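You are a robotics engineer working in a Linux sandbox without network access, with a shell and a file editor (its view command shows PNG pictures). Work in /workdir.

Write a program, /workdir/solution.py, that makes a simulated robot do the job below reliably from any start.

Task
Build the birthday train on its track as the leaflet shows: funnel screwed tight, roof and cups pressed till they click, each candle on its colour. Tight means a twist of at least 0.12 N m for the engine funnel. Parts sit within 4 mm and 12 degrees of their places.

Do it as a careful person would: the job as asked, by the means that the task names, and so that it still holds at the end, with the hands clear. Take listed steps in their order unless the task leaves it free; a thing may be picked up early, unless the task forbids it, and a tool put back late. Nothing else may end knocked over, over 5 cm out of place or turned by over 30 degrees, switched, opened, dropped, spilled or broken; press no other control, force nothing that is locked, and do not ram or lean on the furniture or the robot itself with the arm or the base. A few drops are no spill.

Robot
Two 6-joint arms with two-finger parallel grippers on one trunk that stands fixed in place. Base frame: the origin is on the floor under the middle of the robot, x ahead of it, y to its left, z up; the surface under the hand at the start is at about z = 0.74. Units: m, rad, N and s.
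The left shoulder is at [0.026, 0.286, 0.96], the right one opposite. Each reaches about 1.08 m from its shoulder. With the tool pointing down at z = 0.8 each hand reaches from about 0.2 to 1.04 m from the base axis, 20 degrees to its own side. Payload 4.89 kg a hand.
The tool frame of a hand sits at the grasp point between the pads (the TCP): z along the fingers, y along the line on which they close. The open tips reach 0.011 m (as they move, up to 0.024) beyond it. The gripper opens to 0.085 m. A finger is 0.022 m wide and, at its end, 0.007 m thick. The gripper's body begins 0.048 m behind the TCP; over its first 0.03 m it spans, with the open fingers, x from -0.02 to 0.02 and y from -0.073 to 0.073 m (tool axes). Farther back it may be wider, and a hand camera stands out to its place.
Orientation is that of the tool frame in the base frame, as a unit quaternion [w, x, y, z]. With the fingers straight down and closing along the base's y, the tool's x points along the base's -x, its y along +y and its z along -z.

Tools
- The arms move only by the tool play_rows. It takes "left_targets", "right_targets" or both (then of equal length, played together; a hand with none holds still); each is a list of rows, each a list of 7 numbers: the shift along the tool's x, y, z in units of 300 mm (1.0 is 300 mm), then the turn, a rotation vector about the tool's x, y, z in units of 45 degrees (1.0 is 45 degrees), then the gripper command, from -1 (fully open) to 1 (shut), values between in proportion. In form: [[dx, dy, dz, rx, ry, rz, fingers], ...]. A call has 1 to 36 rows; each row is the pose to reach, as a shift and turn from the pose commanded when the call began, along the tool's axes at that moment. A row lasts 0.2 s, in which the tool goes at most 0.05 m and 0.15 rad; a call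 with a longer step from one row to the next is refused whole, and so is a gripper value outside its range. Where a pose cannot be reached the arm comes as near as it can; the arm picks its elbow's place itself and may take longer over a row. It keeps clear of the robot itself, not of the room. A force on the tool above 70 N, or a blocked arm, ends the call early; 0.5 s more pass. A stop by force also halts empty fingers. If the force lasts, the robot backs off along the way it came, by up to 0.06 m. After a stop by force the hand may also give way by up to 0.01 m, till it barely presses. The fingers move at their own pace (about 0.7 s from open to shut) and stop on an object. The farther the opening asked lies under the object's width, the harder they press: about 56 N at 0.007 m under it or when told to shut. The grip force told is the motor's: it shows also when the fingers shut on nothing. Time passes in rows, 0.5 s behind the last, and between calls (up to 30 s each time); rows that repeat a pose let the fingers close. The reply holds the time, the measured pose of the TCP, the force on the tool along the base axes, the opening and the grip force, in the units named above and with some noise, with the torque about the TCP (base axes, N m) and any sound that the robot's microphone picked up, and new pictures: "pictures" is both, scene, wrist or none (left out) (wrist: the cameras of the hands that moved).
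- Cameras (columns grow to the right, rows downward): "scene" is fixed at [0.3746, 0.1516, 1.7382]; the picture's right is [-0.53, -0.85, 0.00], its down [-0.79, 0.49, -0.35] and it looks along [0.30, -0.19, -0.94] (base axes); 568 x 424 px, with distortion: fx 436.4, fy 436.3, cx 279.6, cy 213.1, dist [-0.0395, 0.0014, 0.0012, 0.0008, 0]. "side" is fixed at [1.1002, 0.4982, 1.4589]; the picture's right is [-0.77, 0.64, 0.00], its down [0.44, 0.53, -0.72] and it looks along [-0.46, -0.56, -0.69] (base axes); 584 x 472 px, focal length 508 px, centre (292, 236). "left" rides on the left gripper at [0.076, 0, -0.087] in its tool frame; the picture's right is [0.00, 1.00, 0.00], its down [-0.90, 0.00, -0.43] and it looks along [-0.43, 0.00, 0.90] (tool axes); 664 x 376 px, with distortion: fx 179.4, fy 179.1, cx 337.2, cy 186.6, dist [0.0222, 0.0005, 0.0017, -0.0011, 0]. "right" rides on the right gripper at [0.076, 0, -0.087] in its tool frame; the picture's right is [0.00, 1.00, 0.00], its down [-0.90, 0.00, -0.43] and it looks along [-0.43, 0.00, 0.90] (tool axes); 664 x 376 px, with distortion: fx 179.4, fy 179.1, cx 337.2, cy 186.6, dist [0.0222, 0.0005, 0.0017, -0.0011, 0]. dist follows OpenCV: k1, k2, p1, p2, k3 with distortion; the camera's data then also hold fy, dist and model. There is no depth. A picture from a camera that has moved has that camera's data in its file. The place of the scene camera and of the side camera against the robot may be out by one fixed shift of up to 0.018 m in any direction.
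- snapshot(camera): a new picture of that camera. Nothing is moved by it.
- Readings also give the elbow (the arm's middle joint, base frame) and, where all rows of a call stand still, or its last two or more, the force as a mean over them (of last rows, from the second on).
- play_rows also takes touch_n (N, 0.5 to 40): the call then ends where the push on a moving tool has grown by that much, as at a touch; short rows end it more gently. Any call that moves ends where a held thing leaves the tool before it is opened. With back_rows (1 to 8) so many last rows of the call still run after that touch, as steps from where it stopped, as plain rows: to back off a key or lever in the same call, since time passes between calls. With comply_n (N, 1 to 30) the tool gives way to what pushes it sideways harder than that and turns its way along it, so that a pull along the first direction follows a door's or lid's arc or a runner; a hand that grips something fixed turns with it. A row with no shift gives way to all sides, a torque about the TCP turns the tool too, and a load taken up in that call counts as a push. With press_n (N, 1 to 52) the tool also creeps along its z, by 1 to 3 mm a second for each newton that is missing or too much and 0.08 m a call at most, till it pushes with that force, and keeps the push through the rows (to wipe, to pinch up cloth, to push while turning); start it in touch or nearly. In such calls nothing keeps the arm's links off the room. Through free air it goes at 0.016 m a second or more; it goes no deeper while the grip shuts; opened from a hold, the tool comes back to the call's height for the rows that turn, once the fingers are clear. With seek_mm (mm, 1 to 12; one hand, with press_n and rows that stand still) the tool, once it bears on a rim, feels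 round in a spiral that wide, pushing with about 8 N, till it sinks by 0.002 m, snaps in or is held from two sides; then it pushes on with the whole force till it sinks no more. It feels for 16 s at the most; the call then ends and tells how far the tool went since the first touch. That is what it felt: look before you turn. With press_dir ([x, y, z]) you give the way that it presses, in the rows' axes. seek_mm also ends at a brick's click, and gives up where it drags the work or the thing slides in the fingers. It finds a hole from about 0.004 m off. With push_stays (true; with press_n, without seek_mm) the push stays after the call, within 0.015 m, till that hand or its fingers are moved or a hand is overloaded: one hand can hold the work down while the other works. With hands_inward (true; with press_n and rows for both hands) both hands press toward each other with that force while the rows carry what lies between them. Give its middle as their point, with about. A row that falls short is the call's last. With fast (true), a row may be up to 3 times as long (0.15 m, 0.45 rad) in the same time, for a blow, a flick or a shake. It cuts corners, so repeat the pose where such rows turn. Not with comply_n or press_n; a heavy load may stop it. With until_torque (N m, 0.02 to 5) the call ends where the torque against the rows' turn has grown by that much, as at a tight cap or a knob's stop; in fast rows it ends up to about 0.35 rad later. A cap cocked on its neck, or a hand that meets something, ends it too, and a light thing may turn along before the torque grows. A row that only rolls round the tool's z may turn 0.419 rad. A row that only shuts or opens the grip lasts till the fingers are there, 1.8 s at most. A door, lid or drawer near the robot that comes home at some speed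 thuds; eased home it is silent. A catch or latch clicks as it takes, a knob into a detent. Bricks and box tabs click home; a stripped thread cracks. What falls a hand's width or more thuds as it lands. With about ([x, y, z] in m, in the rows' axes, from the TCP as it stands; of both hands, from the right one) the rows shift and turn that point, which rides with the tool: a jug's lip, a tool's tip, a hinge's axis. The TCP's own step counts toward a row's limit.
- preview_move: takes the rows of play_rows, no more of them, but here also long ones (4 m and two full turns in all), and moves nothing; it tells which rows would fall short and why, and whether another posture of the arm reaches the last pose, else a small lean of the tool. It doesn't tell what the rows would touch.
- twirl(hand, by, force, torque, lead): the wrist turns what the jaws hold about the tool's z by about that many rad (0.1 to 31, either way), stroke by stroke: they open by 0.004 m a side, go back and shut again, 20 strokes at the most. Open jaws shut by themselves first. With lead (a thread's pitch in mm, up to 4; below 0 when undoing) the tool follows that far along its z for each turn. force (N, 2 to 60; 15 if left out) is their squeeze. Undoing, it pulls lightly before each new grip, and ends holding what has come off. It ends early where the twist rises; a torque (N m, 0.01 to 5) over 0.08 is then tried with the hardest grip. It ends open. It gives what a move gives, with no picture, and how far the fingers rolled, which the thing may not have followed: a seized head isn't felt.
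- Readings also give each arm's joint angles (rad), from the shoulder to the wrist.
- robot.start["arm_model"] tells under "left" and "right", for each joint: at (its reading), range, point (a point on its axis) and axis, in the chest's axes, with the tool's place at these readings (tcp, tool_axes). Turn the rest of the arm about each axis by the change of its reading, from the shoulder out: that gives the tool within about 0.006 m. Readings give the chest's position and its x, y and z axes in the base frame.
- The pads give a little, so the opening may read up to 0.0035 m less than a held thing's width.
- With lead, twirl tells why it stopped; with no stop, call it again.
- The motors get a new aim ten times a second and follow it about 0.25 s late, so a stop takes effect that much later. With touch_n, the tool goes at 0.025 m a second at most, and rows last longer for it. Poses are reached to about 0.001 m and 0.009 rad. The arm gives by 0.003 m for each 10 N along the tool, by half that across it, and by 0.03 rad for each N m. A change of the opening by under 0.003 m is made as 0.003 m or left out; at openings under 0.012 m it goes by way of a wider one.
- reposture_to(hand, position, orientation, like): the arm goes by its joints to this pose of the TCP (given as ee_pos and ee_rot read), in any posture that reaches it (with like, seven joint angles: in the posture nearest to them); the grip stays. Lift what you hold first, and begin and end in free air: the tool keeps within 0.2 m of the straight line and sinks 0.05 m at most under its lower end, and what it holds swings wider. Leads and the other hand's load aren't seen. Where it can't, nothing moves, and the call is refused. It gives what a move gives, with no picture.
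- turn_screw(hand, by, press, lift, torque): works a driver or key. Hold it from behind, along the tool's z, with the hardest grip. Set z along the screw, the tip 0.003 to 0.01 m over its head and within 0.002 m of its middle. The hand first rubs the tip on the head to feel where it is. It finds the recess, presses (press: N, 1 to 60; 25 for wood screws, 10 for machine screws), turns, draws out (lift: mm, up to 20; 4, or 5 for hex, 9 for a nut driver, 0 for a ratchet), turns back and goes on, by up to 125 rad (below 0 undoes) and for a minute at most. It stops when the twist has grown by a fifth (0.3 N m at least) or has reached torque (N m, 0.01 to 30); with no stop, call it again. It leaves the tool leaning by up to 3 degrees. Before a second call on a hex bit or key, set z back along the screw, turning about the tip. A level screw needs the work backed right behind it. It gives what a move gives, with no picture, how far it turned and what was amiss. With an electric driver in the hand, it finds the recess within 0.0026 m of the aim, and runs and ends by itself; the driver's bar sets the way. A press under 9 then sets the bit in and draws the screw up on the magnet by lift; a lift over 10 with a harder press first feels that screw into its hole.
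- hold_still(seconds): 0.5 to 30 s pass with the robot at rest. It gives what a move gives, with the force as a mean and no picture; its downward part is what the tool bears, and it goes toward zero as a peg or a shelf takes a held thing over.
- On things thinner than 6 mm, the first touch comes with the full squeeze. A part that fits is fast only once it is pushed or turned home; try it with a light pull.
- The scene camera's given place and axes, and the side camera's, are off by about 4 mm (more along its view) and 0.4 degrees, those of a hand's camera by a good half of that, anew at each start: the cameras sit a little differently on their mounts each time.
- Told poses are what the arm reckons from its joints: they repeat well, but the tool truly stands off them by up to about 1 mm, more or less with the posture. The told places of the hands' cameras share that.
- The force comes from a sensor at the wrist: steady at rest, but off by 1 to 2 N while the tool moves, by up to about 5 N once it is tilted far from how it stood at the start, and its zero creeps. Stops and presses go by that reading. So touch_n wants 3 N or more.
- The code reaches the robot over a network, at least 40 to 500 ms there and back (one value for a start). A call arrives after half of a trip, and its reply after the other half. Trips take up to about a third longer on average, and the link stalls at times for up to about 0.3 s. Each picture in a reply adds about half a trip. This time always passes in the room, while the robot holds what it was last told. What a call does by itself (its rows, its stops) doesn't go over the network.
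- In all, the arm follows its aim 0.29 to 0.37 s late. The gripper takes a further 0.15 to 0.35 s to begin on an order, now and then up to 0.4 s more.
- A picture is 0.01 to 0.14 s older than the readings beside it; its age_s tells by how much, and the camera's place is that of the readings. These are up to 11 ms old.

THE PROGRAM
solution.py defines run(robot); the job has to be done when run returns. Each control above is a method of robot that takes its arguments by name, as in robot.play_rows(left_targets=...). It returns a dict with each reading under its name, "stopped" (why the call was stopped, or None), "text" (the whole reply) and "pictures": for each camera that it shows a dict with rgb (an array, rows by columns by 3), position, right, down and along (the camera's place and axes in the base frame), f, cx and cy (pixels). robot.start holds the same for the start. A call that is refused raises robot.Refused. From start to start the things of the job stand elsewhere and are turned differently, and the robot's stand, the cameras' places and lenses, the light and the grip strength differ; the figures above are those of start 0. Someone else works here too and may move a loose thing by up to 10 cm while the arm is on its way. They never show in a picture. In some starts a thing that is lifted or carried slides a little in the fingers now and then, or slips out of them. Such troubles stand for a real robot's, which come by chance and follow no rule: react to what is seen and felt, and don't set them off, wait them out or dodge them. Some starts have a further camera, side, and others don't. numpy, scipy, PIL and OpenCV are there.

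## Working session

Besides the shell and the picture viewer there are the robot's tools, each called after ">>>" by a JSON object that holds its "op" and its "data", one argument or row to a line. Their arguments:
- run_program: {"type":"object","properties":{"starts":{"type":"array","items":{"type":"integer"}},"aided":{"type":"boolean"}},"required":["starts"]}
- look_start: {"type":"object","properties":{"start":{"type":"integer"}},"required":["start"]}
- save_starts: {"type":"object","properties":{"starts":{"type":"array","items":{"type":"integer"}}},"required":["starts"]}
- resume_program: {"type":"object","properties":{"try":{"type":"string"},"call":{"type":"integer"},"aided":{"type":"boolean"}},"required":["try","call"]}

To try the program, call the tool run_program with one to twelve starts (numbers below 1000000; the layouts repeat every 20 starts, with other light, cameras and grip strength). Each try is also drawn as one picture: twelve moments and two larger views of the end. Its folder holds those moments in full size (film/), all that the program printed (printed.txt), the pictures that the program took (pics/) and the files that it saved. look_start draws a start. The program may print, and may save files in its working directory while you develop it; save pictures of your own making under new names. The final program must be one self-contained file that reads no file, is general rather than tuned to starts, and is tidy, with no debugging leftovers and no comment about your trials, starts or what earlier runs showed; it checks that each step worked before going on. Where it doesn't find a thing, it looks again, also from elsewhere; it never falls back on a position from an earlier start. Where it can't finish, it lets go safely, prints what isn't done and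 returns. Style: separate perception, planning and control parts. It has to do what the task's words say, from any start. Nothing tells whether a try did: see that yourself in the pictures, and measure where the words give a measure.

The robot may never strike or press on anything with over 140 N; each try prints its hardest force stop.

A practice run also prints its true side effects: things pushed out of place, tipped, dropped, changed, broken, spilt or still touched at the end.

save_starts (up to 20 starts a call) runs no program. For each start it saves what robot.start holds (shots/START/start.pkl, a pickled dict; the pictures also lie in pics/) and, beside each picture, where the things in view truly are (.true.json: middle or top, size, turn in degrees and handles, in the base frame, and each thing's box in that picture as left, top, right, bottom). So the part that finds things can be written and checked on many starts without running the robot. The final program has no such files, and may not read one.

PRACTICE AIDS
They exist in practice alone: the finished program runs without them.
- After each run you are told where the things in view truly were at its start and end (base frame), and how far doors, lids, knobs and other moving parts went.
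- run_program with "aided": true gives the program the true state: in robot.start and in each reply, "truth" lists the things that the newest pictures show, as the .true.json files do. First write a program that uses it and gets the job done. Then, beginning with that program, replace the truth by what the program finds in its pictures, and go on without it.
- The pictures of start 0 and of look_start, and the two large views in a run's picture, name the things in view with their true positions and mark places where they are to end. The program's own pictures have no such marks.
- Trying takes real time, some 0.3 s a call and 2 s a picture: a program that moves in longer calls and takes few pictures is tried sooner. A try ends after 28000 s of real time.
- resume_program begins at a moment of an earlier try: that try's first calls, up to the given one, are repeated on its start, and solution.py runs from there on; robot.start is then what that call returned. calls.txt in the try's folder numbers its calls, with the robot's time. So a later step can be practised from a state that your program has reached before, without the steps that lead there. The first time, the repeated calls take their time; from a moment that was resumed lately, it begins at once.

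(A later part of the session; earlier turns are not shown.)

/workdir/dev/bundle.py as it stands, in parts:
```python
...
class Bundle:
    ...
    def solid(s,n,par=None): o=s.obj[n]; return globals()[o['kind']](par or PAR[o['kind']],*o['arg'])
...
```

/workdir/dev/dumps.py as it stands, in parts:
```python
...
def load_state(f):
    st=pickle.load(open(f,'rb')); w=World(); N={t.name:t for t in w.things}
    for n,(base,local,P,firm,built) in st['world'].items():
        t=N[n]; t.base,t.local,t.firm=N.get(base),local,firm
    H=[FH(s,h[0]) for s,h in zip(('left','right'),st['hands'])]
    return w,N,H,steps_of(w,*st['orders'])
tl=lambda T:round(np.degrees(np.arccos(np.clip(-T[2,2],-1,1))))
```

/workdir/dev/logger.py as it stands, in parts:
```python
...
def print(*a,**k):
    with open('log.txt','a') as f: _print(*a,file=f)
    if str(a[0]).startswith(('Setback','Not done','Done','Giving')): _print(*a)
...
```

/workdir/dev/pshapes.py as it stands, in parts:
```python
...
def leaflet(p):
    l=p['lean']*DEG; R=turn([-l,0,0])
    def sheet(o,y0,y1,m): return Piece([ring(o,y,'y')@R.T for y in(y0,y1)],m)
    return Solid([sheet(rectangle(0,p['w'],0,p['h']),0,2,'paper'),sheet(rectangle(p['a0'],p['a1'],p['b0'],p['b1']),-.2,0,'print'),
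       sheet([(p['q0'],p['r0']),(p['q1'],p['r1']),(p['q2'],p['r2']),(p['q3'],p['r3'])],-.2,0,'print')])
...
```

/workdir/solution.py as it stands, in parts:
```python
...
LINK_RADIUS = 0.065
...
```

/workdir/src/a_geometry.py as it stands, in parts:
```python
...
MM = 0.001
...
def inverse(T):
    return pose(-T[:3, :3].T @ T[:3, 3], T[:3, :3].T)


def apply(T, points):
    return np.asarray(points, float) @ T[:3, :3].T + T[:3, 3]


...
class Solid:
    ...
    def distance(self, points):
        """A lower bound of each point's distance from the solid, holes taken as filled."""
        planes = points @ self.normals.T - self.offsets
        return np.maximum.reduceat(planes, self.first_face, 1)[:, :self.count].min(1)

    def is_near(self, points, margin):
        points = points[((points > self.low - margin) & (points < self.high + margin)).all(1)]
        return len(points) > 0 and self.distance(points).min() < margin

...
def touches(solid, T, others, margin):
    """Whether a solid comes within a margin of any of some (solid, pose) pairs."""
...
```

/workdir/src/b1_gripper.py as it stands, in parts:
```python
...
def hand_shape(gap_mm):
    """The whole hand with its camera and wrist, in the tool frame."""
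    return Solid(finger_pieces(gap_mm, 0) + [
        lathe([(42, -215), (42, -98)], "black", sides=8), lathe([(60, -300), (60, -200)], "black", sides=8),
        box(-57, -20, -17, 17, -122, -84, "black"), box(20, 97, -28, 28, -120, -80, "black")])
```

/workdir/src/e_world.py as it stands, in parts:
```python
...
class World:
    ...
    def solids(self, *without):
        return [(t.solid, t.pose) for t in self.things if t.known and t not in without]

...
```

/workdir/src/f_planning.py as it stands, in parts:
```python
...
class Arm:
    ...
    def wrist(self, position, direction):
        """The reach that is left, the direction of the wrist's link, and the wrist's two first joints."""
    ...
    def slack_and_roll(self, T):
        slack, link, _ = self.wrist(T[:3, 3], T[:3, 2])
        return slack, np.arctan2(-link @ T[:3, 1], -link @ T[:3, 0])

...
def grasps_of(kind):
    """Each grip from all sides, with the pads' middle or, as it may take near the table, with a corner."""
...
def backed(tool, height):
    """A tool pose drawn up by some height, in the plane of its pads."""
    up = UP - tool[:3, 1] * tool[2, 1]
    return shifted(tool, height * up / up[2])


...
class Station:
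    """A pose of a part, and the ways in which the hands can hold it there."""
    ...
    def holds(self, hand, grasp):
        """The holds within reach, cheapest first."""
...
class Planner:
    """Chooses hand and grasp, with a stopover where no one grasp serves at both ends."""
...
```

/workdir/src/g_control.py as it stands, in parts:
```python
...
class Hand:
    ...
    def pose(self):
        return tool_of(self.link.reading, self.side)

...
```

```bash
cd /workdir; cat dev/logger.py dev/resume.py dev/build.py dev/dumps.py dev/t4.py dev/stat.py dev/ed.py dev/mont.py
```

```text
import pickle, time
_N=[0]
_print=print
def print(*a,**k):
    with open('log.txt','a') as f: _print(*a,file=f)
    if str(a[0]).startswith(('Setback','Not done','Done','Giving')): _print(*a)
def _f(v,k=1000,d=2): return '('+' '.join(f'{x*k:.{d}f}' for x in v)+')'
def _d(A,B):
    return _f(A[:3,3]-B[:3,3])+_f(rotvec_of(A[:3,:3]@B[:3,:3].T),57.3)
def _ov(view,placed,centre,half=70,s=3,name=''):
    pts=[]
    for i,(so,T) in enumerate(placed):
        if np.linalg.norm(apply(T,so.centre)-centre)>so.radius+.06: continue
        e=visible_edges(view,so,T,placed[:i]+placed[i+1:],most=400)
        if len(e.points): pts.append(view.project(apply(T,e.points)))
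    c=view.project(np.array(centre)); lo=np.clip(c-half,0,np.maximum(view.size-2*half,0)).astype(int); hi=lo+2*half
    im=np.clip(view.rgb[lo[1]:hi[1],lo[0]:hi[0],::-1]*150,0,255).astype(np.uint8)
    im=cv2.resize(im,None,fx=s,fy=s,interpolation=cv2.INTER_CUBIC)
    for P in pts:
        for u in ((P-lo+.5)*s-.5).round().astype(int):
            if 0<=u[0]<im.shape[1] and 0<=u[1]<im.shape[0]: im[u[1],u[0]]=(0,255,0)
    cv2.putText(im,name,(2,12),0,0.45,(0,0,255),1)
    return im
def _save(name,views,placed,centre,**k):
    _N[0]+=1
    cv2.imwrite(f'ov{_N[0]:03d}_{name.replace(" ","_")}.jpg',np.hstack([_ov(v,placed,centre,name=name,**k) for v in views]))
def _extra(hand):
    t=hand.link.reading['text'].split('\n')
    return ' | '.join(l for l in t if not l.startswith(('left','right','chest','t:'))).replace("the force on the tool changed by as much as was asked; the commanded pose now lies on the row's line, as far along as the tool got",'touch')[:300]
_fit=fit_bodies; LAST={}
def fit_bodies(views,bodies,*a,**k):
    old=[b.pose for b in bodies]; r=_fit(views,bodies,*a,**k)
    LAST['fit']=' '.join(f'm{b.match:.2f}{_d(b.pose,o)}' for b,o in zip(bodies,old)); return r
_bf=best_fit
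def best_fit(views,gs,*a,**k):
    old=[b.pose for b in gs]; r=_bf(views,gs,*a,**k)
    LAST['fit']=' '.join(f'*m{b.match:.2f}{_d(b.pose,o)}' if b is r else f'm{b.match:.2f}' for b,o in zip(gs,old)); return r
def log(what,*a):
    if what=='calibrate':
        hand,target,views,e=a; print('CAL',hand.side,target.name,LAST['fit'],e is not None and _f(e[:3,3])+_f(rotvec_of(e),57.3))
    elif what=='leaflet':
        print('LEAF',a[1],LAST['fit']); _dump('leaf',[a[0]],a[2])
    elif what=='setback':
        b=LAST['b']; b.hands=b.crew.hands; print('  SETBACK call',CALLS[0],'t',b.link.reading['t'],[(h.side,h.load and h.load.name,_f(h.pose[:3,3],1,3),h.gap,h.asked_gap) for h in b.hands],_extra(b.hands[0]))
    elif what=='survey': print('SURVEY missing',[t.name for t in a[0].missing()])
    elif what=='search':
        print('  search missing',[t.name for t in a[0].missing()]); _dump('search',[a[2]],a[0])
    elif what=='move':
        if VERBOSE: print('    move',_d(a[0].pose,a[1]))
    elif what=='pick':
        part,views,seen,world=a; print('--',part.name,'seen',seen,LAST['fit'],_f(part.pose[:3,3],1,3)); _save('pick '+part.name,views,world.solids(),part.middle); _dump('pick',views,world)
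    elif what=='grip':
        hand,tr=a; print('  grip',hand.side,tr.grasp.grip.axis,'tilt %.0f gap %.1f'%(np.degrees(np.arccos(min(1,-hand.pose[2,2]))),hand.gap*1000),'F',_f(hand.force,1,1),'N',hand.link.reading[hand.side+'_grasp_force'],'' if tr.step.base else 'STOPOVER')
    elif what=='inhand':
        hand,part,bodies,body,view,world=a; d=inverse(hand.pose); c=pose(part.solid.centre)
        print('  inhand',*['%sm%.2f%s'%('*'*(b is body),b.match,_d(d@b.pose@c,part.local@c)) for b in bodies],'gap %.1f'%(hand.gap*1000)); _save('inhand '+part.name,[view],body.placed()+world.solids(part),part.middle); _dump('inhand',[view],world,hand.pose)
    elif what=='target':
        step,views,seen,world=a; print('  target',seen,LAST['fit']); _save('target '+step.part.name,views,world.solids(step.part),step.goal()[:3,3]); _dump('target',views,world)
    elif what in('felt','sought','pressed','twirled'):
        hand,T=a[:2]; r=hand.link.reading; print('  '+what,_d(hand.pose,T),'F',_f(hand.force,1,1),'M',r[hand.side+'_wrist_torque'],'gap %.1f'%(hand.gap*1000),_extra(hand))
    elif what=='placed':
        p,b,views,world=a; c=pose(p.solid.centre); print('  placed' if len(views)<3 else '  final',p.name,'m%.2f'%b.match,'REFUTED'*int(b.is_refuted),_d(inverse(world.track.pose)@b.pose@c,inverse(world.track.pose)@p.pose@c),_f((inverse(world.track.pose)@b.pose)[:2,3],d=1) if p.kind.coupling else '')
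        if len(views)<3: _save('placed '+p.name,views,world.solids(p)+b.placed(),p.middle); _dump('placed',views,world)
    elif what=='inspect':
        _dump('inspect',a[2],a[0]); _save('inspect',a[2],a[0].solids(),apply(a[0].track.pose,(.22,0,0)),half=180,s=1)
    elif what=='begin':
        b=a[0]; steps=b.steps; b.hands=b.crew.hands
        if LAST.get('call')==CALLS[0]: return
        LAST['call']=CALLS[0]; print('  t',b.link.reading['t'],'cpu %.0f'%time.process_time(),'call',CALLS[0],flush=True)
        pickle.dump(dict(world=_state(b.world),hands=[(h.arm.__dict__,h.mount,h.told_mount,h.home,h.asked_gap) for h in b.hands],
            done=[s.done for s in steps],orders=([s.part.name.split()[0] for s in steps[5:9]],[s.part.kind.colour for s in steps[:-3:-1]])),open(f'state{CALLS[0]}.pkl','wb'))
VERBOSE=0; CALLS=[0]
def _state(world): return {t.name:(getattr(t.base,'name',getattr(t.base,'side',None)),t.local,t.pose if t.known else None,t.firm,None) for t in world.things}
def _dump(name,views,world,extra=None):
    pickle.dump(dict(world=_state(world),extra=extra,views=[dict(pic=v.pic,camera=v.camera,gap=v.gap,tool=v.blockers[0][1]) for v in views]),open(f'd{_N[0]:03d}_{name}_{CALLS[0]}.pkl','wb'))
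_view=Hand.view
def _view2(s):
    v=_view(s); p=s.link.reading['pictures'][s.side]; v.pic={k:p[k] for k in('f','fy','cx','cy','dist')}; v.pic['png']=cv2.imencode('.jpg',p['rgb'],[1,97,cv2.IMWRITE_JPEG_SAMPLING_FACTOR,cv2.IMWRITE_JPEG_SAMPLING_FACTOR_444])[1]; v.gap=s.gap; return v
Hand.view=_view2
_call=Link.call
def _call2(s,name,**k):
    r=_call(s,name,**k); CALLS[0]+=1
    if 'heard' in r['text'] and 'snap' not in r['text']: print('   HEARD',[l for l in r['text'].split('\n') if 'heard' in l],'call',CALLS[0])
    return r
Link.call=_call2
_bi=Builder.__init__
def _bi2(s,robot): _bi(s,robot); LAST['b']=s
Builder.__init__=_bi2
def _bi3(b,robot):
    st=pickle.load(open(STATE,'rb')); CALLS[0]=int(STATE.split('state')[-1][:-4]); LAST['b']=b
    b.link,b.world=Link(robot),World(); b.crew=Crew.__new__(Crew); b.crew.world=b.world; b.crew.hands=[]
    for side,(arm,mount,told,home,gap) in zip(('left','right'),st['hands']):
        h=Hand.__new__(Hand); h.link,h.side,h.mount,h.told_mount,h.home,h.asked_gap,h.load=b.link,side,mount,told,home,gap,None
        h.arm=Arm.__new__(Arm); h.arm.__dict__.update(arm); b.crew.hands.append(h)
    b.scout=Scout(b.crew,b.world); b.planner=Planner(b.world,b.crew.hands); N={t.name:t for t in b.world.things}; built={}
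    for n,(base,local,_,firm,bt) in st['world'].items():
        t=N[n]; t.base,t.local,t.firm=N.get(base),local,firm; built[n]=bt
    steps=steps_of(b.world,*st['orders'])
    for s,d in zip(steps,st.get('done') or [built[s.part.name] for s in steps]): s.done=s.seated=bool(d)
    b.steps,b.taken_from=[],None; b.prepare=lambda:steps
Builder.__init__=_bi3
import glob,sys,re
src=[open(f).read() for f in sorted(glob.glob('/workdir/src/*.py'))]
s=''.join(src)
if 'final' in sys.argv:
    s=''.join(l for l in s.splitlines(True) if not re.match(r'\s*log\(',l))
else:
    s+='\n\n'+open('/workdir/dev/logger.py').read()
    for f in sys.argv[1:]: s+='\n\n'+open(f).read()
open('/workdir/solution.py','w').write(s); compile(s,'solution.py','exec'); print(len(s.splitlines()),'lines')
exec(open('/workdir/dev/lib2.py').read())
def log(*a): pass
class FakeHand:
    known=True; base=None; firm=False
    def __init__(s,T): s.pose=T
def load_dump(f):
    d=pickle.load(open(f,'rb')); w=World(); N={t.name:t for t in w.things}
    held=None; views=[]
    for n,(base,local,P,firm,built) in d['world'].items():
        t=N[n]; t.base,t.local,t.firm=N.get(base),local,firm
        if base in('left','right'): t.base=FakeHand(P@inverse(local)); held=t
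    for v in d['views']:
        p=dict(v['pic']); p['rgb']=cv2.imdecode(p['png'],1)
        V=View(p,v['camera'],[(finger_shapes(round(v['gap']/MM)),v['tool'])]); V.tool=v['tool']; V.gap=v['gap']
        if held: V.blockers.append((held.solid,v['tool']@held.local))
        views.append(V)
    return w,N,views,held
def fv(v,k=1000,d=2): return '('+' '.join(f'{x*k:.{d}f}' for x in v)+')'
def dd(A,B): return fv(A[:3,3]-B[:3,3])+fv(rotvec_of(A[:3,:3]@B[:3,:3].T),57.3)
def diag(view,bodies,others,s=2,name='',half=None):
    """green: inlier, yellow: found off, red: not found"""
    im=cv2.resize(np.clip(view.rgb[...,::-1]*150,0,255).astype(np.uint8),None,fx=s,fy=s,interpolation=cv2.INTER_CUBIC); allp=[]
    for b,v,T,e in body_edges([view],bodies,others):
        P=bodies[b].pose@T; found,w=find_edges(view,e,P,2.5); px=view.project(apply(P,e.points)); miss=np.linalg.norm(found-px,axis=1); allp.append(px)
        for p,m,ww,sd in zip(px,miss,w,e.sides):
            u=((p+.5)*s-.5).round().astype(int)
            c=(0,0,255) if ww<.04 else (0,255,0) if m<.9 else (0,255,255)
            if sd[0]==sd[1]: c=(255,100,0) if c!=(0,255,0) else (255,255,0)
            im[u[1]:u[1]+2,u[0]:u[0]+2]=c
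    if allp:
        a=np.vstack(allp); lo=np.maximum((a.min(0)-12)*s,0).astype(int); hi=((a.max(0)+12)*s).astype(int); im=im[lo[1]:hi[1],lo[0]:hi[0]].copy()
    cv2.putText(im,name,(2,12),0,0.45,(0,0,255),1)
    return im
def sheet(ims,W=1700,out='/workdir/view/a.png'):
    rows=[[]]
    for im in ims:
        if sum(i.shape[1]+4 for i in rows[-1])+im.shape[1]>W and rows[-1]: rows.append([])
        rows[-1].append(im)
    R=[np.hstack([np.pad(i,((0,4+max(j.shape[0] for j in r)-i.shape[0]),(0,4),(0,0))) for i in r]) for r in rows]
    w=max(r.shape[1] for r in R); cv2.imwrite(out,np.vstack([np.pad(r,((0,0),(0,w-r.shape[1]),(0,0))) for r in R]))
def group_body(w,t,unc=None,focus=None):
    g=w.firm_group(t); return Body([(x.solid,inverse(g[0].pose)@x.pose) for x in g],g[0].pose,ON_TABLE if unc is None else unc,focus=focus),g
class FH:
    load=None
    def __init__(s,side,arm): s.side=side; s.arm=Arm.__new__(Arm); s.arm.__dict__.update(arm)
    def is_above(s,T): return False
def load_state(f):
    st=pickle.load(open(f,'rb')); w=World(); N={t.name:t for t in w.things}
    for n,(base,local,P,firm,built) in st['world'].items():
        t=N[n]; t.base,t.local,t.firm=N.get(base),local,firm
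    H=[FH(s,h[0]) for s,h in zip(('left','right'),st['hands'])]
    return w,N,H,steps_of(w,*st['orders'])
tl=lambda T:round(np.degrees(np.arccos(np.clip(-T[2,2],-1,1))))
# Monte Carlo of the planner: t4.py mode seed n [part indices]
exec(open('/workdir/dev/dumps.py').read())
import collections
mode=sys.argv[1]; rng=np.random.default_rng(int(sys.argv[2])); n=int(sys.argv[3]); ks=list(map(int,sys.argv[4:])) or list(range(19))
F={}
for f in sorted([min(glob.glob(d+'/state*.pkl'),key=lambda f:int(f.split('state')[1][:-4])) for d in glob.glob('runs/01[5-9]_start*')+glob.glob('runs/02*_start*') if glob.glob(d+'/state[23][0-9].pkl')]): F[int(f.split('start')[1].split('/')[0])%20]=f
res=collections.defaultdict(list)
def solve(P,step):
    out=[]; t0=time.process_time()
    for i in range(5):
        try: p=P.plan(step)
        except Setback: out.append('!!'); break
        out.append(f"{p.hand.side[0]}{p.grasp.grip.axis}{p.grasp.grip.width:.0f}p{p.grasp.penalty:.0f}:{tl(p.pick.tool)}/{tl(p.place.tool)}")
        if p.step is step: break
        p.step.part.put(p.place.part,p.step.base)
    else: out.append('!!loop')
    return out,time.process_time()-t0
if mode=='plain':
    for L in sorted(F):
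        w,N,H,steps=load_state(F[L]); P=Planner(w,H); o=[]; T=0
        for s in steps:
            out,t=solve(P,s); T+=t; s.part.put(s.goal(),s.base)
            if len(out)>1 or not out[0].endswith('p0:0/0'): o.append(s.part.name+' '+'>'.join(out))
        print(L,round(T),o,flush=True)
    sys.exit()
for i in range(n):
    L=rng.choice(sorted(F)); k=ks[i%len(ks)]; w,N,H,steps=load_state(F[L]); P=Planner(w,H)
    for s in steps[:k]: s.part.put(s.goal(),s.base)
    s=steps[k]; t=s.part
    if mode=='move' and t.base: continue
    for _ in range(200):
        a=rng.uniform(0,7); r=rng.uniform(.04,.1); ri=0
        if mode=='move': T=nudged(t.pose,np.array([r*np.cos(a),r*np.sin(a),0,0,0,rng.uniform(-.3,.3)]),t.middle)
        else:
            ri=rng.integers(1,len(t.kind.rests)); c=t.middle+rng.uniform(0,1)*(s.goal()[:3,3]-t.middle)+rng.normal(0,.02,3)
            T=pose((0,0,.74),turn_z(a))@t.kind.rests[ri]; T=shifted(T,(c-apply(T,t.solid.centre))*(1,1,0))
        c=apply(T,t.solid.centre)
        if not touches(t.solid,T,w.solids(t),.003) and .36<c[0]<1.1 and -.56<c[1]<.5: break
    else: continue
    t.put(T); out,tt=solve(P,s); name=t.name.split()[-1] if 'cup' not in t.name else 'cup'
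    res[name,ri].append(('!!' not in out[-1],len(out),tt))
    if '!!' in out[-1] or tt>25 or '-v' in mode: print(L,t.name,ri,c.round(3),round(heading(T)/DEG),out,round(tt,1),flush=True)
    if '!!' in out[-1]: pickle.dump((F[L],k,T),open(f'/tmp/fail_{mode}_{sys.argv[2]}_{i}.pkl','wb'))
for k,v in sorted(res.items()): v=np.array(v,float); print(k,'n',len(v),'ok',int(v[:,0].sum()),'transfers %.1f'%v[:,1].mean(),'cpu %.1f max %.1f'%(v[:,2].mean(),v[:,2].max()))
import sys,re,glob,collections,numpy as np
S=collections.defaultdict(list)
for f in [f for p in sys.argv[1:] for f in sorted(glob.glob(f'/workdir/runs/{p}*/log.txt'))]:
    part=None
    for l in open(f):
        m=re.match(r'-- (.*) seen',l)
        if m: part=m.group(1).split()[-1] if not m.group(1).startswith('cup') else 'cup'; S[part,'pick'].append(float(re.search(r'\*m([\d.]+)',l).group(1)))
        elif l.startswith('  inhand'): S[part,'inhand'].append(float(re.search(r'\*m([\d.]+)',l).group(1)))
        elif l.startswith('  target'): S[part,'target'].append(min(map(float,re.findall(r' m([\d.]+)',l))))
        elif l.startswith('  placed'): S[part,'placed'].append(float(re.search(r' m([\d.]+)',l).group(1)))
        elif 'heard: snap' in l: S[part,'snapF'].append(float(re.search(r'F \(\S+ \S+ (\S+)\)',l).group(1)))
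        elif l.startswith('  sought'): S[part,'sought'].append(float(re.search(r'\(\S+ \S+ (\S+?)\)',l).group(1)))
for p in dict.fromkeys(k[0] for k in S):
    print(f'{p:8s}',' | '.join(f'{k[1]} n{len(v)} {min(v):.2f} {np.median(v):.2f} {max(v):.2f}' for k,v in S.items() if k[0]==p))
def sub(f,a,b,n=1):
    f='/workdir/src/'+f if '/' not in f else f
    s=open(f).read(); assert s.count(a)>=1,(f,a); open(f,'w').write(s.replace(a,b) if n==0 else s.replace(a,b,n))
def between(f,a,b,new):
    f='/workdir/src/'+f if '/' not in f else f
    s=open(f).read(); i=s.index(a); j=s.index(b,i) if b else len(s); open(f,'w').write(s[:i]+new+s[j:])
import sys,glob,cv2,numpy as np
sys.path.insert(0,'/workdir/dev')
# mont.py run width pattern...
run=sys.argv[1]; W=int(sys.argv[2]); sc=float(sys.argv[3]); fs=[f for p in sys.argv[4:] for f in sorted(glob.glob(f'/workdir/runs/{run}/*{p}*.jpg'))]
rows=[[]]
for f in fs:
    im=cv2.resize(cv2.imread(f),None,fx=sc,fy=sc,interpolation=cv2.INTER_AREA)
    if sum(i.shape[1] for i in rows[-1])+im.shape[1]>W and rows[-1]: rows.append([])
    rows[-1].append(im)
R=[np.hstack([np.pad(i,((0,max(j.shape[0] for j in r)-i.shape[0]),(0,0),(0,0))) for i in r]) for r in rows]
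w=max(r.shape[1] for r in R); cv2.imwrite('/workdir/view/a.png',np.vstack([np.pad(r,((0,0),(0,w-r.shape[1]),(0,0))) for r in R]))
```

```bash
cd /workdir; export OMP_NUM_THREADS=1; python dev/build.py; (timeout 1500 python dev/t4.py fall 11 24 0 2 > /tmp/mc1.txt 2>&1 &)
```

```text
2106 lines
```

>>> {"op": "run_program", "data": {
  "starts": [17,18,19,6,14,15]
}}

```text
start 17: the program ran to its end; ended at 891 s after 342 calls; force stops 0; side effects: none; picture: runs/018_start17/film.png
truly, at the start (base frame, m): train track middle [0.787, -0.031, 0.759], turned -92.0 degrees; engine chassis middle [0.414, 0.062, 0.774], turned 143.0 degrees; engine boiler middle [0.991, 0.306, 0.758], turned 46.0 degrees; engine cab middle [0.592, 0.35, 0.76], turned -141.0 degrees; train wagon middle [0.669, -0.073, 0.754], turned -85.0 degrees; birthday candle middle [0.745, -0.363, 0.78], turned -87.0 degrees; train wagon middle [0.623, 0.059, 0.754], turned 28.0 degrees; birthday candle middle [0.661, -0.367, 0.78], turned -87.0 degrees; train wagon middle [0.631, -0.456, 0.754], turned 18.0 degrees; birthday candle middle [0.787, -0.361, 0.78], turned -87.0 degrees; train wagon middle [0.682, 0.285, 0.754], turned -135.0 degrees; birthday candle middle [0.703, -0.365, 0.78], turned -87.0 degrees; sun figure middle [0.835, 0.372, 0.791], turned -91.0 degrees; number figure middle [0.834, 0.307, 0.791], turned -91.0 degrees; engine funnel middle [0.546, 0.154, 0.754], turned -79.0 degrees; cab roof middle [0.666, 0.191, 0.747], turned 18.0 degrees
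truly, at the end (base frame, m): train track middle [0.787, -0.031, 0.759], turned -92.0 degrees; engine chassis middle [0.778, 0.132, 0.785], turned -92.0 degrees; engine boiler middle [0.778, 0.151, 0.791], turned -93.0 degrees; engine cab middle [0.777, 0.1, 0.793], turned 178.0 degrees; train wagon middle [0.774, 0.03, 0.765], turned -93.0 degrees; birthday candle middle [0.774, 0.03, 0.807], turned -54.0 degrees; train wagon middle [0.77, -0.05, 0.765], turned -93.0 degrees; birthday candle middle [0.769, -0.05, 0.807], turned -99.0 degrees; train wagon middle [0.767, -0.13, 0.765], turned -91.0 degrees; birthday candle middle [0.766, -0.131, 0.807], turned -79.0 degrees; train wagon middle [0.765, -0.211, 0.765], turned -92.0 degrees; birthday candle middle [0.764, -0.211, 0.807], turned -68.0 degrees; sun figure middle [0.83, 0.08, 0.797], turned 88.0 degrees; number figure middle [0.823, -0.104, 0.797], turned -92.0 degrees; engine funnel middle [0.778, 0.154, 0.817], turned -75.0 degrees; cab roof middle [0.777, 0.1, 0.821], turned -1.0 degrees
Done: the train is built

start 18: the program ran to its end; ended at 124 s after 44 calls; force stops 0; side effects: none; picture: runs/018_start18/film.png
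truly, at the start (base frame, m): train track middle [0.789, -0.133, 0.759], turned -89.0 degrees; engine chassis middle [0.632, 0.223, 0.774], turned 153.0 degrees; engine boiler middle [0.487, 0.282, 0.758], turned 69.0 degrees; engine cab middle [0.982, 0.192, 0.76], turned 161.0 degrees; train wagon middle [0.496, 0.095, 0.754], turned -60.0 degrees; birthday candle middle [0.798, -0.424, 0.78], turned -88.0 degrees; train wagon middle [0.498, -0.13, 0.754], turned 66.0 degrees; birthday candle middle [0.714, -0.426, 0.78], turned -88.0 degrees; train wagon middle [0.465, -0.016, 0.754], turned 162.0 degrees; birthday candle middle [0.84, -0.423, 0.78], turned -88.0 degrees; train wagon middle [0.666, -0.12, 0.754], turned 64.0 degrees; birthday candle middle [0.756, -0.425, 0.78], turned -88.0 degrees; sun figure middle [0.775, 0.23, 0.791], turned -92.0 degrees; number figure middle [0.773, 0.166, 0.791], turned -92.0 degrees; engine funnel middle [0.978, 0.306, 0.754], turned 59.0 degrees; cab roof middle [0.862, 0.25, 0.747], turned -86.0 degrees
truly, at the end (base frame, m): train track middle [0.789, -0.133, 0.759], turned -89.0 degrees; engine chassis middle [0.771, 0.031, 0.785], turned -89.0 degrees; engine boiler middle [0.487, 0.282, 0.758], turned 69.0 degrees; engine cab middle [0.982, 0.192, 0.76], turned 161.0 degrees; train wagon middle [0.496, 0.095, 0.754], turned -60.0 degrees; birthday candle middle [0.798, -0.424, 0.78], turned -88.0 degrees; train wagon middle [0.498, -0.13, 0.754], turned 66.0 degrees; birthday candle middle [0.714, -0.426, 0.78], turned -88.0 degrees; train wagon middle [0.465, -0.016, 0.754], turned 162.0 degrees; birthday candle middle [0.84, -0.423, 0.78], turned -88.0 degrees; train wagon middle [0.666, -0.12, 0.754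], turned 64.0 degrees; birthday candle middle [0.756, -0.425, 0.78], turned -88.0 degrees; sun figure middle [0.775, 0.23, 0.791], turned -92.0 degrees; number figure middle [0.773, 0.166, 0.791], turned -92.0 degrees; engine funnel middle [0.978, 0.306, 0.754], turned 59.0 degrees; cab roof middle [0.862, 0.25, 0.747], turned -86.0 degrees
Setback: no grasp brings the cab to its place
Setback: no grasp brings the cab to its place
Setback: no grasp brings the cab to its place
Setback: no grasp brings the cab to its place
Setback: no grasp brings the cab to its place
Setback: no grasp brings the cab to its place
Giving up: too many setbacks
Not done: cab, boiler, funnel, roof, pink wagon, teal wagon, yellow wagon, purple wagon, cup 1, cup 2, cup 3, cup 4, pink candle, teal candle, yellow candle, purple candle, number, sun

start 19: the program ran to its end; ended at 719 s after 324 calls; force stops 0; side effects: none; picture: runs/018_start19/film.png
truly, at the start (base frame, m): train track middle [0.796, -0.033, 0.759], turned -90.0 degrees; engine chassis middle [0.416, 0.25, 0.774], turned -2.0 degrees; engine boiler middle [0.723, 0.337, 0.758], turned -152.0 degrees; engine cab middle [0.831, 0.436, 0.76], turned 59.0 degrees; train wagon middle [0.61, -0.068, 0.754], turned -66.0 degrees; birthday candle middle [0.828, -0.374, 0.78], turned -96.0 degrees; train wagon middle [0.527, -0.06, 0.754], turned -87.0 degrees; birthday candle middle [0.744, -0.365, 0.78], turned -96.0 degrees; train wagon middle [0.429, -0.117, 0.754], turned 42.0 degrees; birthday candle middle [0.87, -0.378, 0.78], turned -96.0 degrees; train wagon middle [0.482, 0.104, 0.754], turned 165.0 degrees; birthday candle middle [0.786, -0.369, 0.78], turned -96.0 degrees; sun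 figure middle [0.822, 0.323, 0.791], turned -96.0 degrees; number figure middle [0.815, 0.258, 0.791], turned -96.0 degrees; engine funnel middle [0.558, 0.372, 0.754], turned 81.0 degrees; cab roof middle [0.965, 0.362, 0.747], turned -72.0 degrees
truly, at the end (base frame, m): train track middle [0.796, -0.033, 0.759], turned -90.0 degrees; engine chassis middle [0.781, 0.13, 0.785], turned -90.0 degrees; engine boiler middle [0.781, 0.148, 0.791], turned -90.0 degrees; engine cab middle [0.781, 0.097, 0.793], turned 90.0 degrees; train wagon middle [0.78, 0.027, 0.765], turned -91.0 degrees; birthday candle middle [0.779, 0.026, 0.807], turned -61.0 degrees; train wagon middle [0.78, -0.053, 0.765], turned -89.0 degrees; birthday candle middle [0.779, -0.053, 0.807], turned -69.0 degrees; train wagon middle [0.781, -0.133, 0.765], turned -90.0 degrees; birthday candle middle [0.78, -0.133, 0.807], turned -75.0 degrees; train wagon middle [0.78, -0.214, 0.765], turned -90.0 degrees; birthday candle middle [0.78, -0.214, 0.807], turned -88.0 degrees; sun figure middle [0.836, 0.08, 0.797], turned 90.0 degrees; number figure middle [0.835, -0.105, 0.797], turned -90.0 degrees; engine funnel middle [0.781, 0.152, 0.817], turned 47.0 degrees; cab roof middle [0.781, 0.098, 0.821], turned -90.0 degrees
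Done: the train is built

start 6: the program ran to its end; ended at 841 s after 347 calls; force stops 0; side effects: none; picture: runs/018_start6/film.png
truly, at the start (base frame, m): train track middle [0.896, -0.133, 0.759], turned -90.0 degrees; engine chassis middle [0.652, 0.238, 0.774], turned -137.0 degrees; engine boiler middle [0.888, 0.304, 0.758], turned -25.0 degrees; engine cab middle [0.845, 0.149, 0.76], turned 166.0 degrees; train wagon middle [0.528, -0.106, 0.754], turned 177.0 degrees; birthday candle middle [0.859, -0.434, 0.78], turned -90.0 degrees; train wagon middle [0.75, -0.202, 0.754], turned -58.0 degrees; birthday candle middle [0.775, -0.434, 0.78], turned -90.0 degrees; train wagon middle [0.775, -0.32, 0.754], turned -88.0 degrees; birthday candle middle [0.901, -0.434, 0.78], turned -90.0 degrees; train wagon middle [0.743, 0.007, 0.754], turned -122.0 degrees; birthday candle middle [0.817, -0.434, 0.78], turned -90.0 degrees; sun figure middle [0.933, 0.223, 0.791], turned -92.0 degrees; number figure middle [0.93, 0.159, 0.791], turned -92.0 degrees; engine funnel middle [1.028, 0.22, 0.754], turned -88.0 degrees; cab roof middle [0.614, 0.117, 0.747], turned -110.0 degrees
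truly, at the end (base frame, m): train track middle [0.896, -0.133, 0.759], turned -90.0 degrees; engine chassis middle [0.881, 0.029, 0.785], turned -89.0 degrees; engine boiler middle [0.881, 0.048, 0.791], turned -90.0 degrees; engine cab middle [0.881, -0.003, 0.793], turned 0.0 degrees; train wagon middle [0.88, -0.073, 0.765], turned -91.0 degrees; birthday candle middle [0.88, -0.073, 0.807], turned -59.0 degrees; train wagon middle [0.879, -0.154, 0.765], turned -90.0 degrees; birthday candle middle [0.879, -0.154, 0.807], turned -59.0 degrees; train wagon middle [0.879, -0.234, 0.765], turned -90.0 degrees; birthday candle middle [0.879, -0.234, 0.807], turned -82.0 degrees; train wagon middle [0.88, -0.314, 0.765], turned -90.0 degrees; birthday candle middle [0.881, -0.314, 0.807], turned -80.0 degrees; sun figure middle [0.935, -0.02, 0.797], turned -90.0 degrees; number figure middle [0.935, -0.205, 0.797], turned -90.0 degrees; engine funnel middle [0.881, 0.051, 0.817], turned 142.0 degrees; cab roof middle [0.881, -0.003, 0.821], turned 91.0 degrees
Done: the train is built

start 14: the program ran to its end; ended at 800 s after 355 calls; force stops 0; side effects: none; picture: runs/018_start14/film.png
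truly, at the start (base frame, m): train track middle [0.89, -0.158, 0.759], turned -91.0 degrees; engine chassis middle [0.792, 0.357, 0.774], turned -130.0 degrees; engine boiler middle [0.564, 0.181, 0.758], turned -106.0 degrees; engine cab middle [0.648, 0.194, 0.76], turned 108.0 degrees; train wagon middle [1.082, -0.406, 0.754], turned 21.0 degrees; birthday candle middle [0.811, -0.446, 0.78], turned -91.0 degrees; train wagon middle [0.584, -0.08, 0.754], turned -4.0 degrees; birthday candle middle [0.727, -0.445, 0.78], turned -91.0 degrees; train wagon middle [0.676, -0.273, 0.754], turned -84.0 degrees; birthday candle middle [0.853, -0.446, 0.78], turned -91.0 degrees; train wagon middle [0.721, -0.02, 0.754], turned 10.0 degrees; birthday candle middle [0.769, -0.445, 0.78], turned -91.0 degrees; sun figure middle [0.909, 0.21, 0.791], turned -77.0 degrees; number figure middle [0.924, 0.147, 0.791], turned -77.0 degrees; engine funnel middle [0.772, 0.171, 0.754], turned 47.0 degrees; cab roof middle [0.897, 0.305, 0.747], turned -97.0 degrees
truly, at the end (base frame, m): train track middle [0.89, -0.158, 0.759], turned -91.0 degrees; engine chassis middle [0.876, 0.006, 0.785], turned -89.0 degrees; engine boiler middle [0.876, 0.025, 0.791], turned -89.0 degrees; engine cab middle [0.877, -0.026, 0.793], turned 91.0 degrees; train wagon middle [0.876, -0.096, 0.765], turned -91.0 degrees; birthday candle middle [0.875, -0.096, 0.807], turned -61.0 degrees; train wagon middle [0.874, -0.176, 0.765], turned -91.0 degrees; birthday candle middle [0.874, -0.176, 0.807], turned -84.0 degrees; train wagon middle [0.873, -0.256, 0.765], turned -90.0 degrees; birthday candle middle [0.872, -0.256, 0.807], turned -81.0 degrees; train wagon middle [0.873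, -0.336, 0.765], turned -90.0 degrees; birthday candle middle [0.873, -0.336, 0.807], turned -73.0 degrees; sun figure middle [0.93, -0.045, 0.797], turned -91.0 degrees; number figure middle [0.928, -0.23, 0.797], turned -90.0 degrees; engine funnel middle [0.876, 0.028, 0.817], turned 37.0 degrees; cab roof middle [0.877, -0.026, 0.821], turned 0.0 degrees
Done: the train is built

start 15: the program ran to its end; ended at 793 s after 332 calls; force stops 0; side effects: none; picture: runs/018_start15/film.png
truly, at the start (base frame, m): train track middle [0.746, -0.133, 0.759], turned -90.0 degrees; engine chassis middle [0.572, 0.319, 0.774], turned 131.0 degrees; engine boiler middle [0.5, 0.081, 0.758], turned 165.0 degrees; engine cab middle [0.541, -0.002, 0.76], turned 114.0 degrees; train wagon middle [0.479, -0.211, 0.754], turned 122.0 degrees; birthday candle middle [0.692, -0.437, 0.78], turned -70.0 degrees; train wagon middle [0.627, 0.161, 0.754], turned 91.0 degrees; birthday candle middle [0.613, -0.466, 0.78], turned -70.0 degrees; train wagon middle [0.593, -0.314, 0.754], turned 102.0 degrees; birthday candle middle [0.732, -0.423, 0.78], turned -70.0 degrees; train wagon middle [0.636, -0.113, 0.754], turned 74.0 degrees; birthday candle middle [0.653, -0.452, 0.78], turned -70.0 degrees; sun figure middle [0.726, 0.25, 0.791], turned -105.0 degrees; number figure middle [0.709, 0.187, 0.791], turned -105.0 degrees; engine funnel middle [0.541, 0.178, 0.754], turned 35.0 degrees; cab roof middle [0.474, -0.08, 0.747], turned -55.0 degrees
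truly, at the end (base frame, m): train track middle [0.746, -0.133, 0.759], turned -90.0 degrees; engine chassis middle [0.731, 0.03, 0.785], turned -90.0 degrees; engine boiler middle [0.73, 0.049, 0.791], turned -89.0 degrees; engine cab middle [0.73, -0.002, 0.793], turned 90.0 degrees; train wagon middle [0.73, -0.072, 0.765], turned -90.0 degrees; birthday candle middle [0.73, -0.072, 0.807], turned -43.0 degrees; train wagon middle [0.729, -0.153, 0.765], turned -90.0 degrees; birthday candle middle [0.729, -0.153, 0.807], turned -29.0 degrees; train wagon middle [0.729, -0.232, 0.765], turned -89.0 degrees; birthday candle middle [0.729, -0.233, 0.807], turned -59.0 degrees; train wagon middle [0.73, -0.313, 0.765], turned -90.0 degrees; birthday candle middle [0.73, -0.313, 0.807], turned -60.0 degrees; sun figure middle [0.785, -0.02, 0.797], turned 90.0 degrees; number figure middle [0.785, -0.205, 0.797], turned -90.0 degrees; engine funnel middle [0.731, 0.052, 0.817], turned 25.0 degrees; cab roof middle [0.73, -0.002, 0.821], turned -90.0 degrees
Done: the train is built
```

```bash
cd /workdir; cat /tmp/mc1.txt; cat runs/018_start18/log.txt | cut -c1-220 | head -40; ls runs/018_start18 | head -40; grep -h "grip.*tilt" runs/018_start{6,14,15,17,19}/log.txt | grep -v "tilt 0 " | cut -c1-100
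```

```text
3 chassis 1 [0.711 0.332 0.756] 98 ['lx10p6:6/6', 'lx10p6:6/6', 'lx10p6:6/6', 'lx10p6:6/6', 'lx10p6:6/6', '!!loop'] 5.7
9 chassis 2 [0.68  0.087 0.756] -110 ['lx10p6:6/6', 'lx10p6:6/6', 'lx10p6:6/6', 'lx10p6:6/6', 'lx10p6:6/6', '!!loop'] 5.1
0 chassis 1 [0.632 0.126 0.756] 118 ['lx10p6:6/6', 'lx10p6:6/6', 'lx10p6:6/6', 'lx10p6:6/6', 'lx10p6:6/6', '!!loop'] 5.8
('boiler', np.int64(1)) n 3 ok 3 transfers 2.3 cpu 1.7 max 3.1
('boiler', np.int64(3)) n 3 ok 3 transfers 1.0 cpu 1.1 max 1.3
('boiler', np.int64(4)) n 3 ok 3 transfers 2.0 cpu 1.4 max 1.5
('boiler', np.int64(5)) n 3 ok 3 transfers 2.7 cpu 7.8 max 8.7
('chassis', np.int64(1)) n 7 ok 5 transfers 3.3 cpu 2.6 max 5.8
('chassis', np.int64(2)) n 5 ok 4 transfers 3.2 cpu 2.3 max 5.1
SURVEY missing []
CAL right teal wagon m0.87(4.21 -1.99 -0.17)(0.01 0.02 -1.93) (-1.51 -0.81 -2.07)(-0.28 0.13 0.11)
CAL left pink wagon m0.90(-1.08 1.02 0.39)(-0.02 0.03 0.26) (1.59 1.34 1.01)(-0.24 -0.03 -0.38)
LEAF [('pink', 'teal', 'yellow', 'purple'), ('orange', 'green')] m0.90(-4.55 -3.47 3.37)(1.16 0.12 1.34)
  t 71.3 cpu 19 call 22
-- chassis seen True *m0.85(-1.39 0.55 -0.91)(0.07 0.01 0.61) m0.85 m0.55 (0.632 0.223 0.740)
  grip left y tilt 0 gap 46.8 F (0.0 0.7 0.5) N 43.4 
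  inhand *m0.83(0.13 0.02 -0.09)(-0.26 0.12 -0.14) m0.83(0.17 0.03 -0.18)(-0.32 0.09 -0.13) gap 46.8
  target True m0.96(-1.74 1.78 0.13)(0.03 0.05 0.25)
  felt (0.37 0.52 0.35)(0.21 0.04 0.25) F (-0.1 0.7 0.6) M [-0.16, -0.05, -0.02] gap 46.8 stopped in row 8 (left hand): touch
  placed chassis m0.77  (-0.58 0.64 0.89)(0.30 0.04 0.08) (61.4 0.8)
  t 105.3 cpu 22 call 36
Setback: no grasp brings the cab to its place
  SETBACK call 36 t 105.3 [('left', None, '(0.771 0.031 0.859)', 0.056, 0.055), ('right', None, '(0.421 -0.520 1.069)', 0.0852, 0.085)] 
  search missing []
Setback: no grasp brings the cab to its place
  SETBACK call 39 t 111.3 [('left', None, '(0.928 0.207 0.939)', 0.0848, 0.085), ('right', None, '(0.421 -0.520 1.069)', 0.0852, 0.085)] 
  search missing []
Setback: no grasp brings the cab to its place
  SETBACK call 40 t 113.5 [('left', None, '(0.927 0.208 0.939)', 0.0848, 0.085), ('right', None, '(0.421 -0.520 1.069)', 0.0852, 0.085)] 
  search missing []
Setback: no grasp brings the cab to its place
  SETBACK call 41 t 115.7 [('left', None, '(0.927 0.209 0.938)', 0.0848, 0.085), ('right', None, '(0.421 -0.520 1.069)', 0.0852, 0.085)] 
  search missing []
Setback: no grasp brings the cab to its place
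  SETBACK call 42 t 118.0 [('left', None, '(0.927 0.208 0.939)', 0.0848, 0.085), ('right', None, '(0.421 -0.520 1.069)', 0.0852, 0.085)] 
  search missing []
Setback: no grasp brings the cab to its place
  SETBACK call 43 t 120.3 [('left', None, '(0.927 0.208 0.939)', 0.0848, 0.085), ('right', None, '(0.421 -0.520 1.069)', 0.0852, 0.085)] 
Giving up: too many setbacks
Not done: cab, boiler, funnel, roof, pink wagon, teal wagon, yellow wagon, purple wagon, cup 1, cup 2, cup 3, cup 4, pink candle, teal candle, yellow candle, purple candle, number, sun
calls.txt
d000_leaf_22.pkl
d001_pick_25.pkl
d002_inhand_31.pkl
d003_target_31.pkl
d004_placed_36.pkl
d004_search_39.pkl
d004_search_40.pkl
d004_search_41.pkl
d004_search_42.pkl
d004_search_43.pkl
film
film.png
log.txt
ov001_pick_chassis.jpg
ov002_inhand_chassis.jpg
ov003_target_chassis.jpg
ov004_placed_chassis.jpg
pics
printed.txt
solution.py
state22.pkl
state36.pkl
  grip left y tilt 10 gap 34.1 F (-0.5 -0.2 1.4) N 39.9 
  grip left y tilt 20 gap 26.0 F (0.0 0.4 0.6) N 38.5 STOPOVER
  grip left y tilt 10 gap 42.0 F (-0.5 -1.0 1.5) N 43.8 
  grip right y tilt 1 gap 46.8 F (-0.7 0.0 0.1) N 40.3 
  grip right y tilt 1 gap 26.4 F (0.2 0.0 -0.2) N 38.4 
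  grip left y tilt 10 gap 8.1 F (-0.9 0.0 1.5) N 49.5 STOPOVER
  grip left x tilt 20 gap 49.1 F (-0.4 0.3 0.9) N 42.5 
  grip left y tilt 10 gap 42.0 F (-0.3 -1.0 -0.3) N 45.2 
  grip right y tilt 30 gap 46.8 F (0.5 0.6 -0.2) N 45.6 STOPOVER
  grip right y tilt 1 gap 46.8 F (0.0 0.0 0.1) N 38.0 
  grip right y tilt 1 gap 47.2 F (0.2 0.5 0.3) N 36.5 
  grip left y tilt 10 gap 8.0 F (-0.1 0.4 -0.1) N 46.4 STOPOVER
  grip right y tilt 1 gap 8.0 F (0.7 0.2 0.1) N 46.1 
  grip left x tilt 20 gap 49.2 F (-0.5 0.2 -0.8) N 45.2 
  grip left x tilt 10 gap 64.4 F (-0.2 0.2 0.1) N 52.8 STOPOVER
  grip left y tilt 1 gap 46.8 F (-0.8 0.0 3.0) N 53.7 
  grip right y tilt 10 gap 33.6 F (0.4 0.1 -0.3) N 52.9 
  grip left y tilt 10 gap 8.1 F (-0.2 -0.3 -0.2) N 54.0 
  grip right y tilt 1 gap 11.8 F (-0.5 -0.1 -0.2) N 32.8 
  grip left y tilt 20 gap 8.1 F (-1.0 -0.1 -0.4) N 50.4 
```

View /workdir/runs/018_start18/film.png

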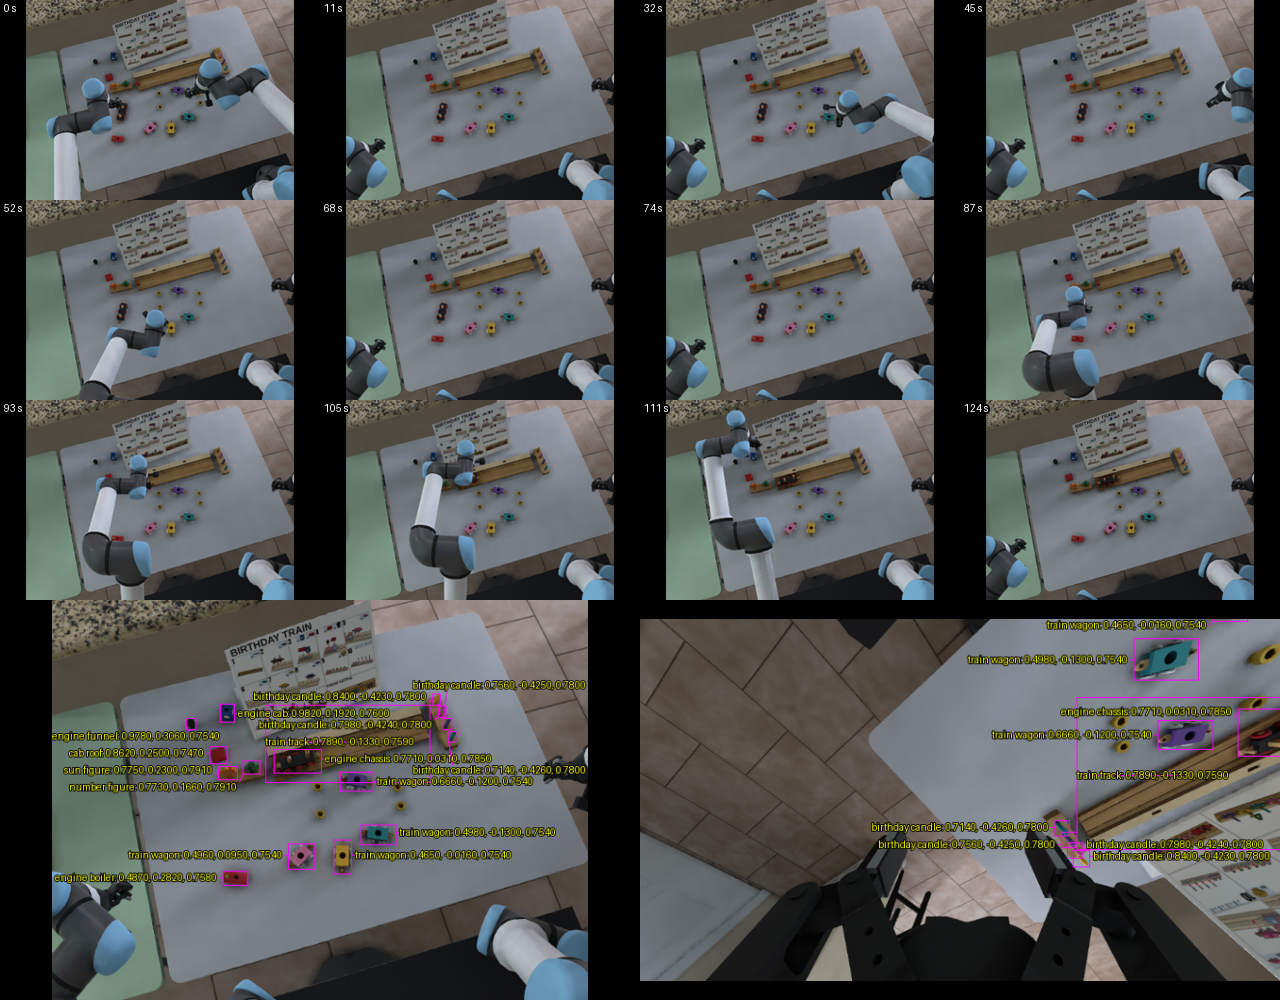

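```bash
cd /workdir; export OMP_NUM_THREADS=1; cat > dev/q1.py <<'E'
exec(open('/workdir/dev/dumps.py').read())
w,N,H,steps=load_state('runs/018_start18/state36.pkl'); P=Planner(w,H); t=w.cab
print(t.pose.round(3), w.leaflet.pose.round(3), apply(inverse(w.leaflet.pose),t.middle))
S=Station(t,t.pose,w.solids(t),P.TAKING); print(S.lift)
h=H[0]; out=[]
for g in grasps_of(t.kind):
    if g.penalty>0 or not g.is_sound: continue
    for hold in S.holds(h,g):
        T=hold.tool; gap=g.width+.006; why=[]
        for hh in (0,.02,S.lift):
            B=backed(T,hh); slack,_,j=h.arm.wrist(B[:3,3],B[:3,2])
            if slack<.002: why.append('reach')
            if w.leaflet.solid.is_near(apply(inverse(w.leaflet.pose),j),LINK_RADIUS): why.append('link%.0f'%(1000*w.leaflet.solid.distance(apply(inverse(w.leaflet.pose),j)).min()))
            for o in w.things:
                if o is not t and touches(hand_shape(round(gap/MM)),B,[(o.solid,o.pose)],.001): why.append(o.name)
        print(tl(T),T[:3,2].round(2),T[:3,0].round(2),'%.2f %.2f'%h.arm.slack_and_roll(T),why)
E
python dev/q1.py; ls runs/018_start18/pics
```

```text
[[ 0.944  0.33   0.     0.982]
 [-0.33   0.944  0.     0.192]
 [-0.    -0.     1.     0.74 ]
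 [ 0.     0.     0.     1.   ]] [[ 0.126  0.992  0.002  0.879]
 [-0.992  0.126 -0.02   0.141]
 [-0.02   0.     1.     0.743]
 [ 0.     0.     0.     1.   ]] [-0.0377  0.1078  0.0156]
0.016
60 [ 0.82 -0.29 -0.5 ] [-0.47  0.17 -0.87] 0.14 -0.16 ['leaflet', 'roof', 'sun', 'leaflet', 'roof', 'leaflet', 'roof']
60 [ 0.82 -0.29 -0.5 ] [-0.47  0.17 -0.87] 0.14 -0.16 ['leaflet', 'roof', 'sun', 'leaflet', 'roof', 'leaflet', 'roof']
50 [ 0.72 -0.25 -0.64] [-0.61  0.21 -0.77] 0.13 -0.19 ['leaflet', 'roof', 'leaflet', 'leaflet']
50 [ 0.72 -0.25 -0.64] [-0.61  0.21 -0.77] 0.13 -0.19 ['leaflet', 'roof', 'leaflet', 'leaflet']
40 [ 0.61 -0.21 -0.77] [-0.72  0.25 -0.64] 0.12 -0.22 ['leaflet', 'leaflet', 'leaflet']
40 [ 0.61 -0.21 -0.77] [-0.72  0.25 -0.64] 0.12 -0.22 ['leaflet', 'leaflet', 'leaflet']
30 [ 0.47 -0.17 -0.87] [-0.82  0.29 -0.5 ] 0.09 -0.24 ['leaflet', 'leaflet', 'leaflet']
30 [ 0.47 -0.17 -0.87] [-0.82  0.29 -0.5 ] 0.09 -0.24 ['leaflet', 'leaflet', 'leaflet']
20 [ 0.32 -0.11 -0.94] [-0.89  0.31 -0.34] 0.06 -0.24 ['leaflet', 'leaflet', 'leaflet']
20 [ 0.32 -0.11 -0.94] [-0.89  0.31 -0.34] 0.06 -0.24 ['leaflet', 'leaflet', 'leaflet']
10 [ 0.16 -0.06 -0.98] [-0.93  0.33 -0.17] 0.02 -0.24 ['leaflet', 'leaflet', 'leaflet']
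10 [ 0.16 -0.06 -0.98] [-0.93  0.33 -0.17] 0.02 -0.24 ['leaflet', 'leaflet', 'leaflet']
10 [ 0.16 -0.06 -0.98] [ 0.93 -0.33  0.17] 0.02 2.90 ['leaflet', 'leaflet', 'leaflet']
10 [ 0.16 -0.06 -0.98] [ 0.93 -0.33  0.17] 0.02 2.90 ['leaflet', 'leaflet', 'leaflet']
20 [ 0.32 -0.11 -0.94] [ 0.89 -0.31  0.34] 0.06 2.90 ['leaflet', 'leaflet', 'leaflet']
20 [ 0.32 -0.11 -0.94] [ 0.89 -0.31  0.34] 0.06 2.90 ['leaflet', 'leaflet', 'leaflet']
000_left.json
000_left.png
000_right.json
000_right.png
000_scene.json
000_scene.png
000_side.json
000_side.png
002_left.json
002_left.png
003_left.json
003_left.png
005_left.json
005_left.png
008_right.json
008_right.png
009_right.json
009_right.png
010_right.json
010_right.png
012_right.json
012_right.png
013_right.json
013_right.png
014_right.json
014_right.png
016_right.json
016_right.png
021_left.json
021_left.png
023_left.json
023_left.png
024_left.json
024_left.png
025_left.json
025_left.png
027_left.json
027_left.png
030_right.json
030_right.png
033_left.json
033_left.png
034_left.json
034_left.png
041_left.json
041_left.png
043_left.json
043_left.png
049_left.json
049_left.png
053_left.json
053_left.png
055_left.json
055_left.png
056_left.json
056_left.png
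057_left.json
057_left.png
059_left.json
059_left.png
```

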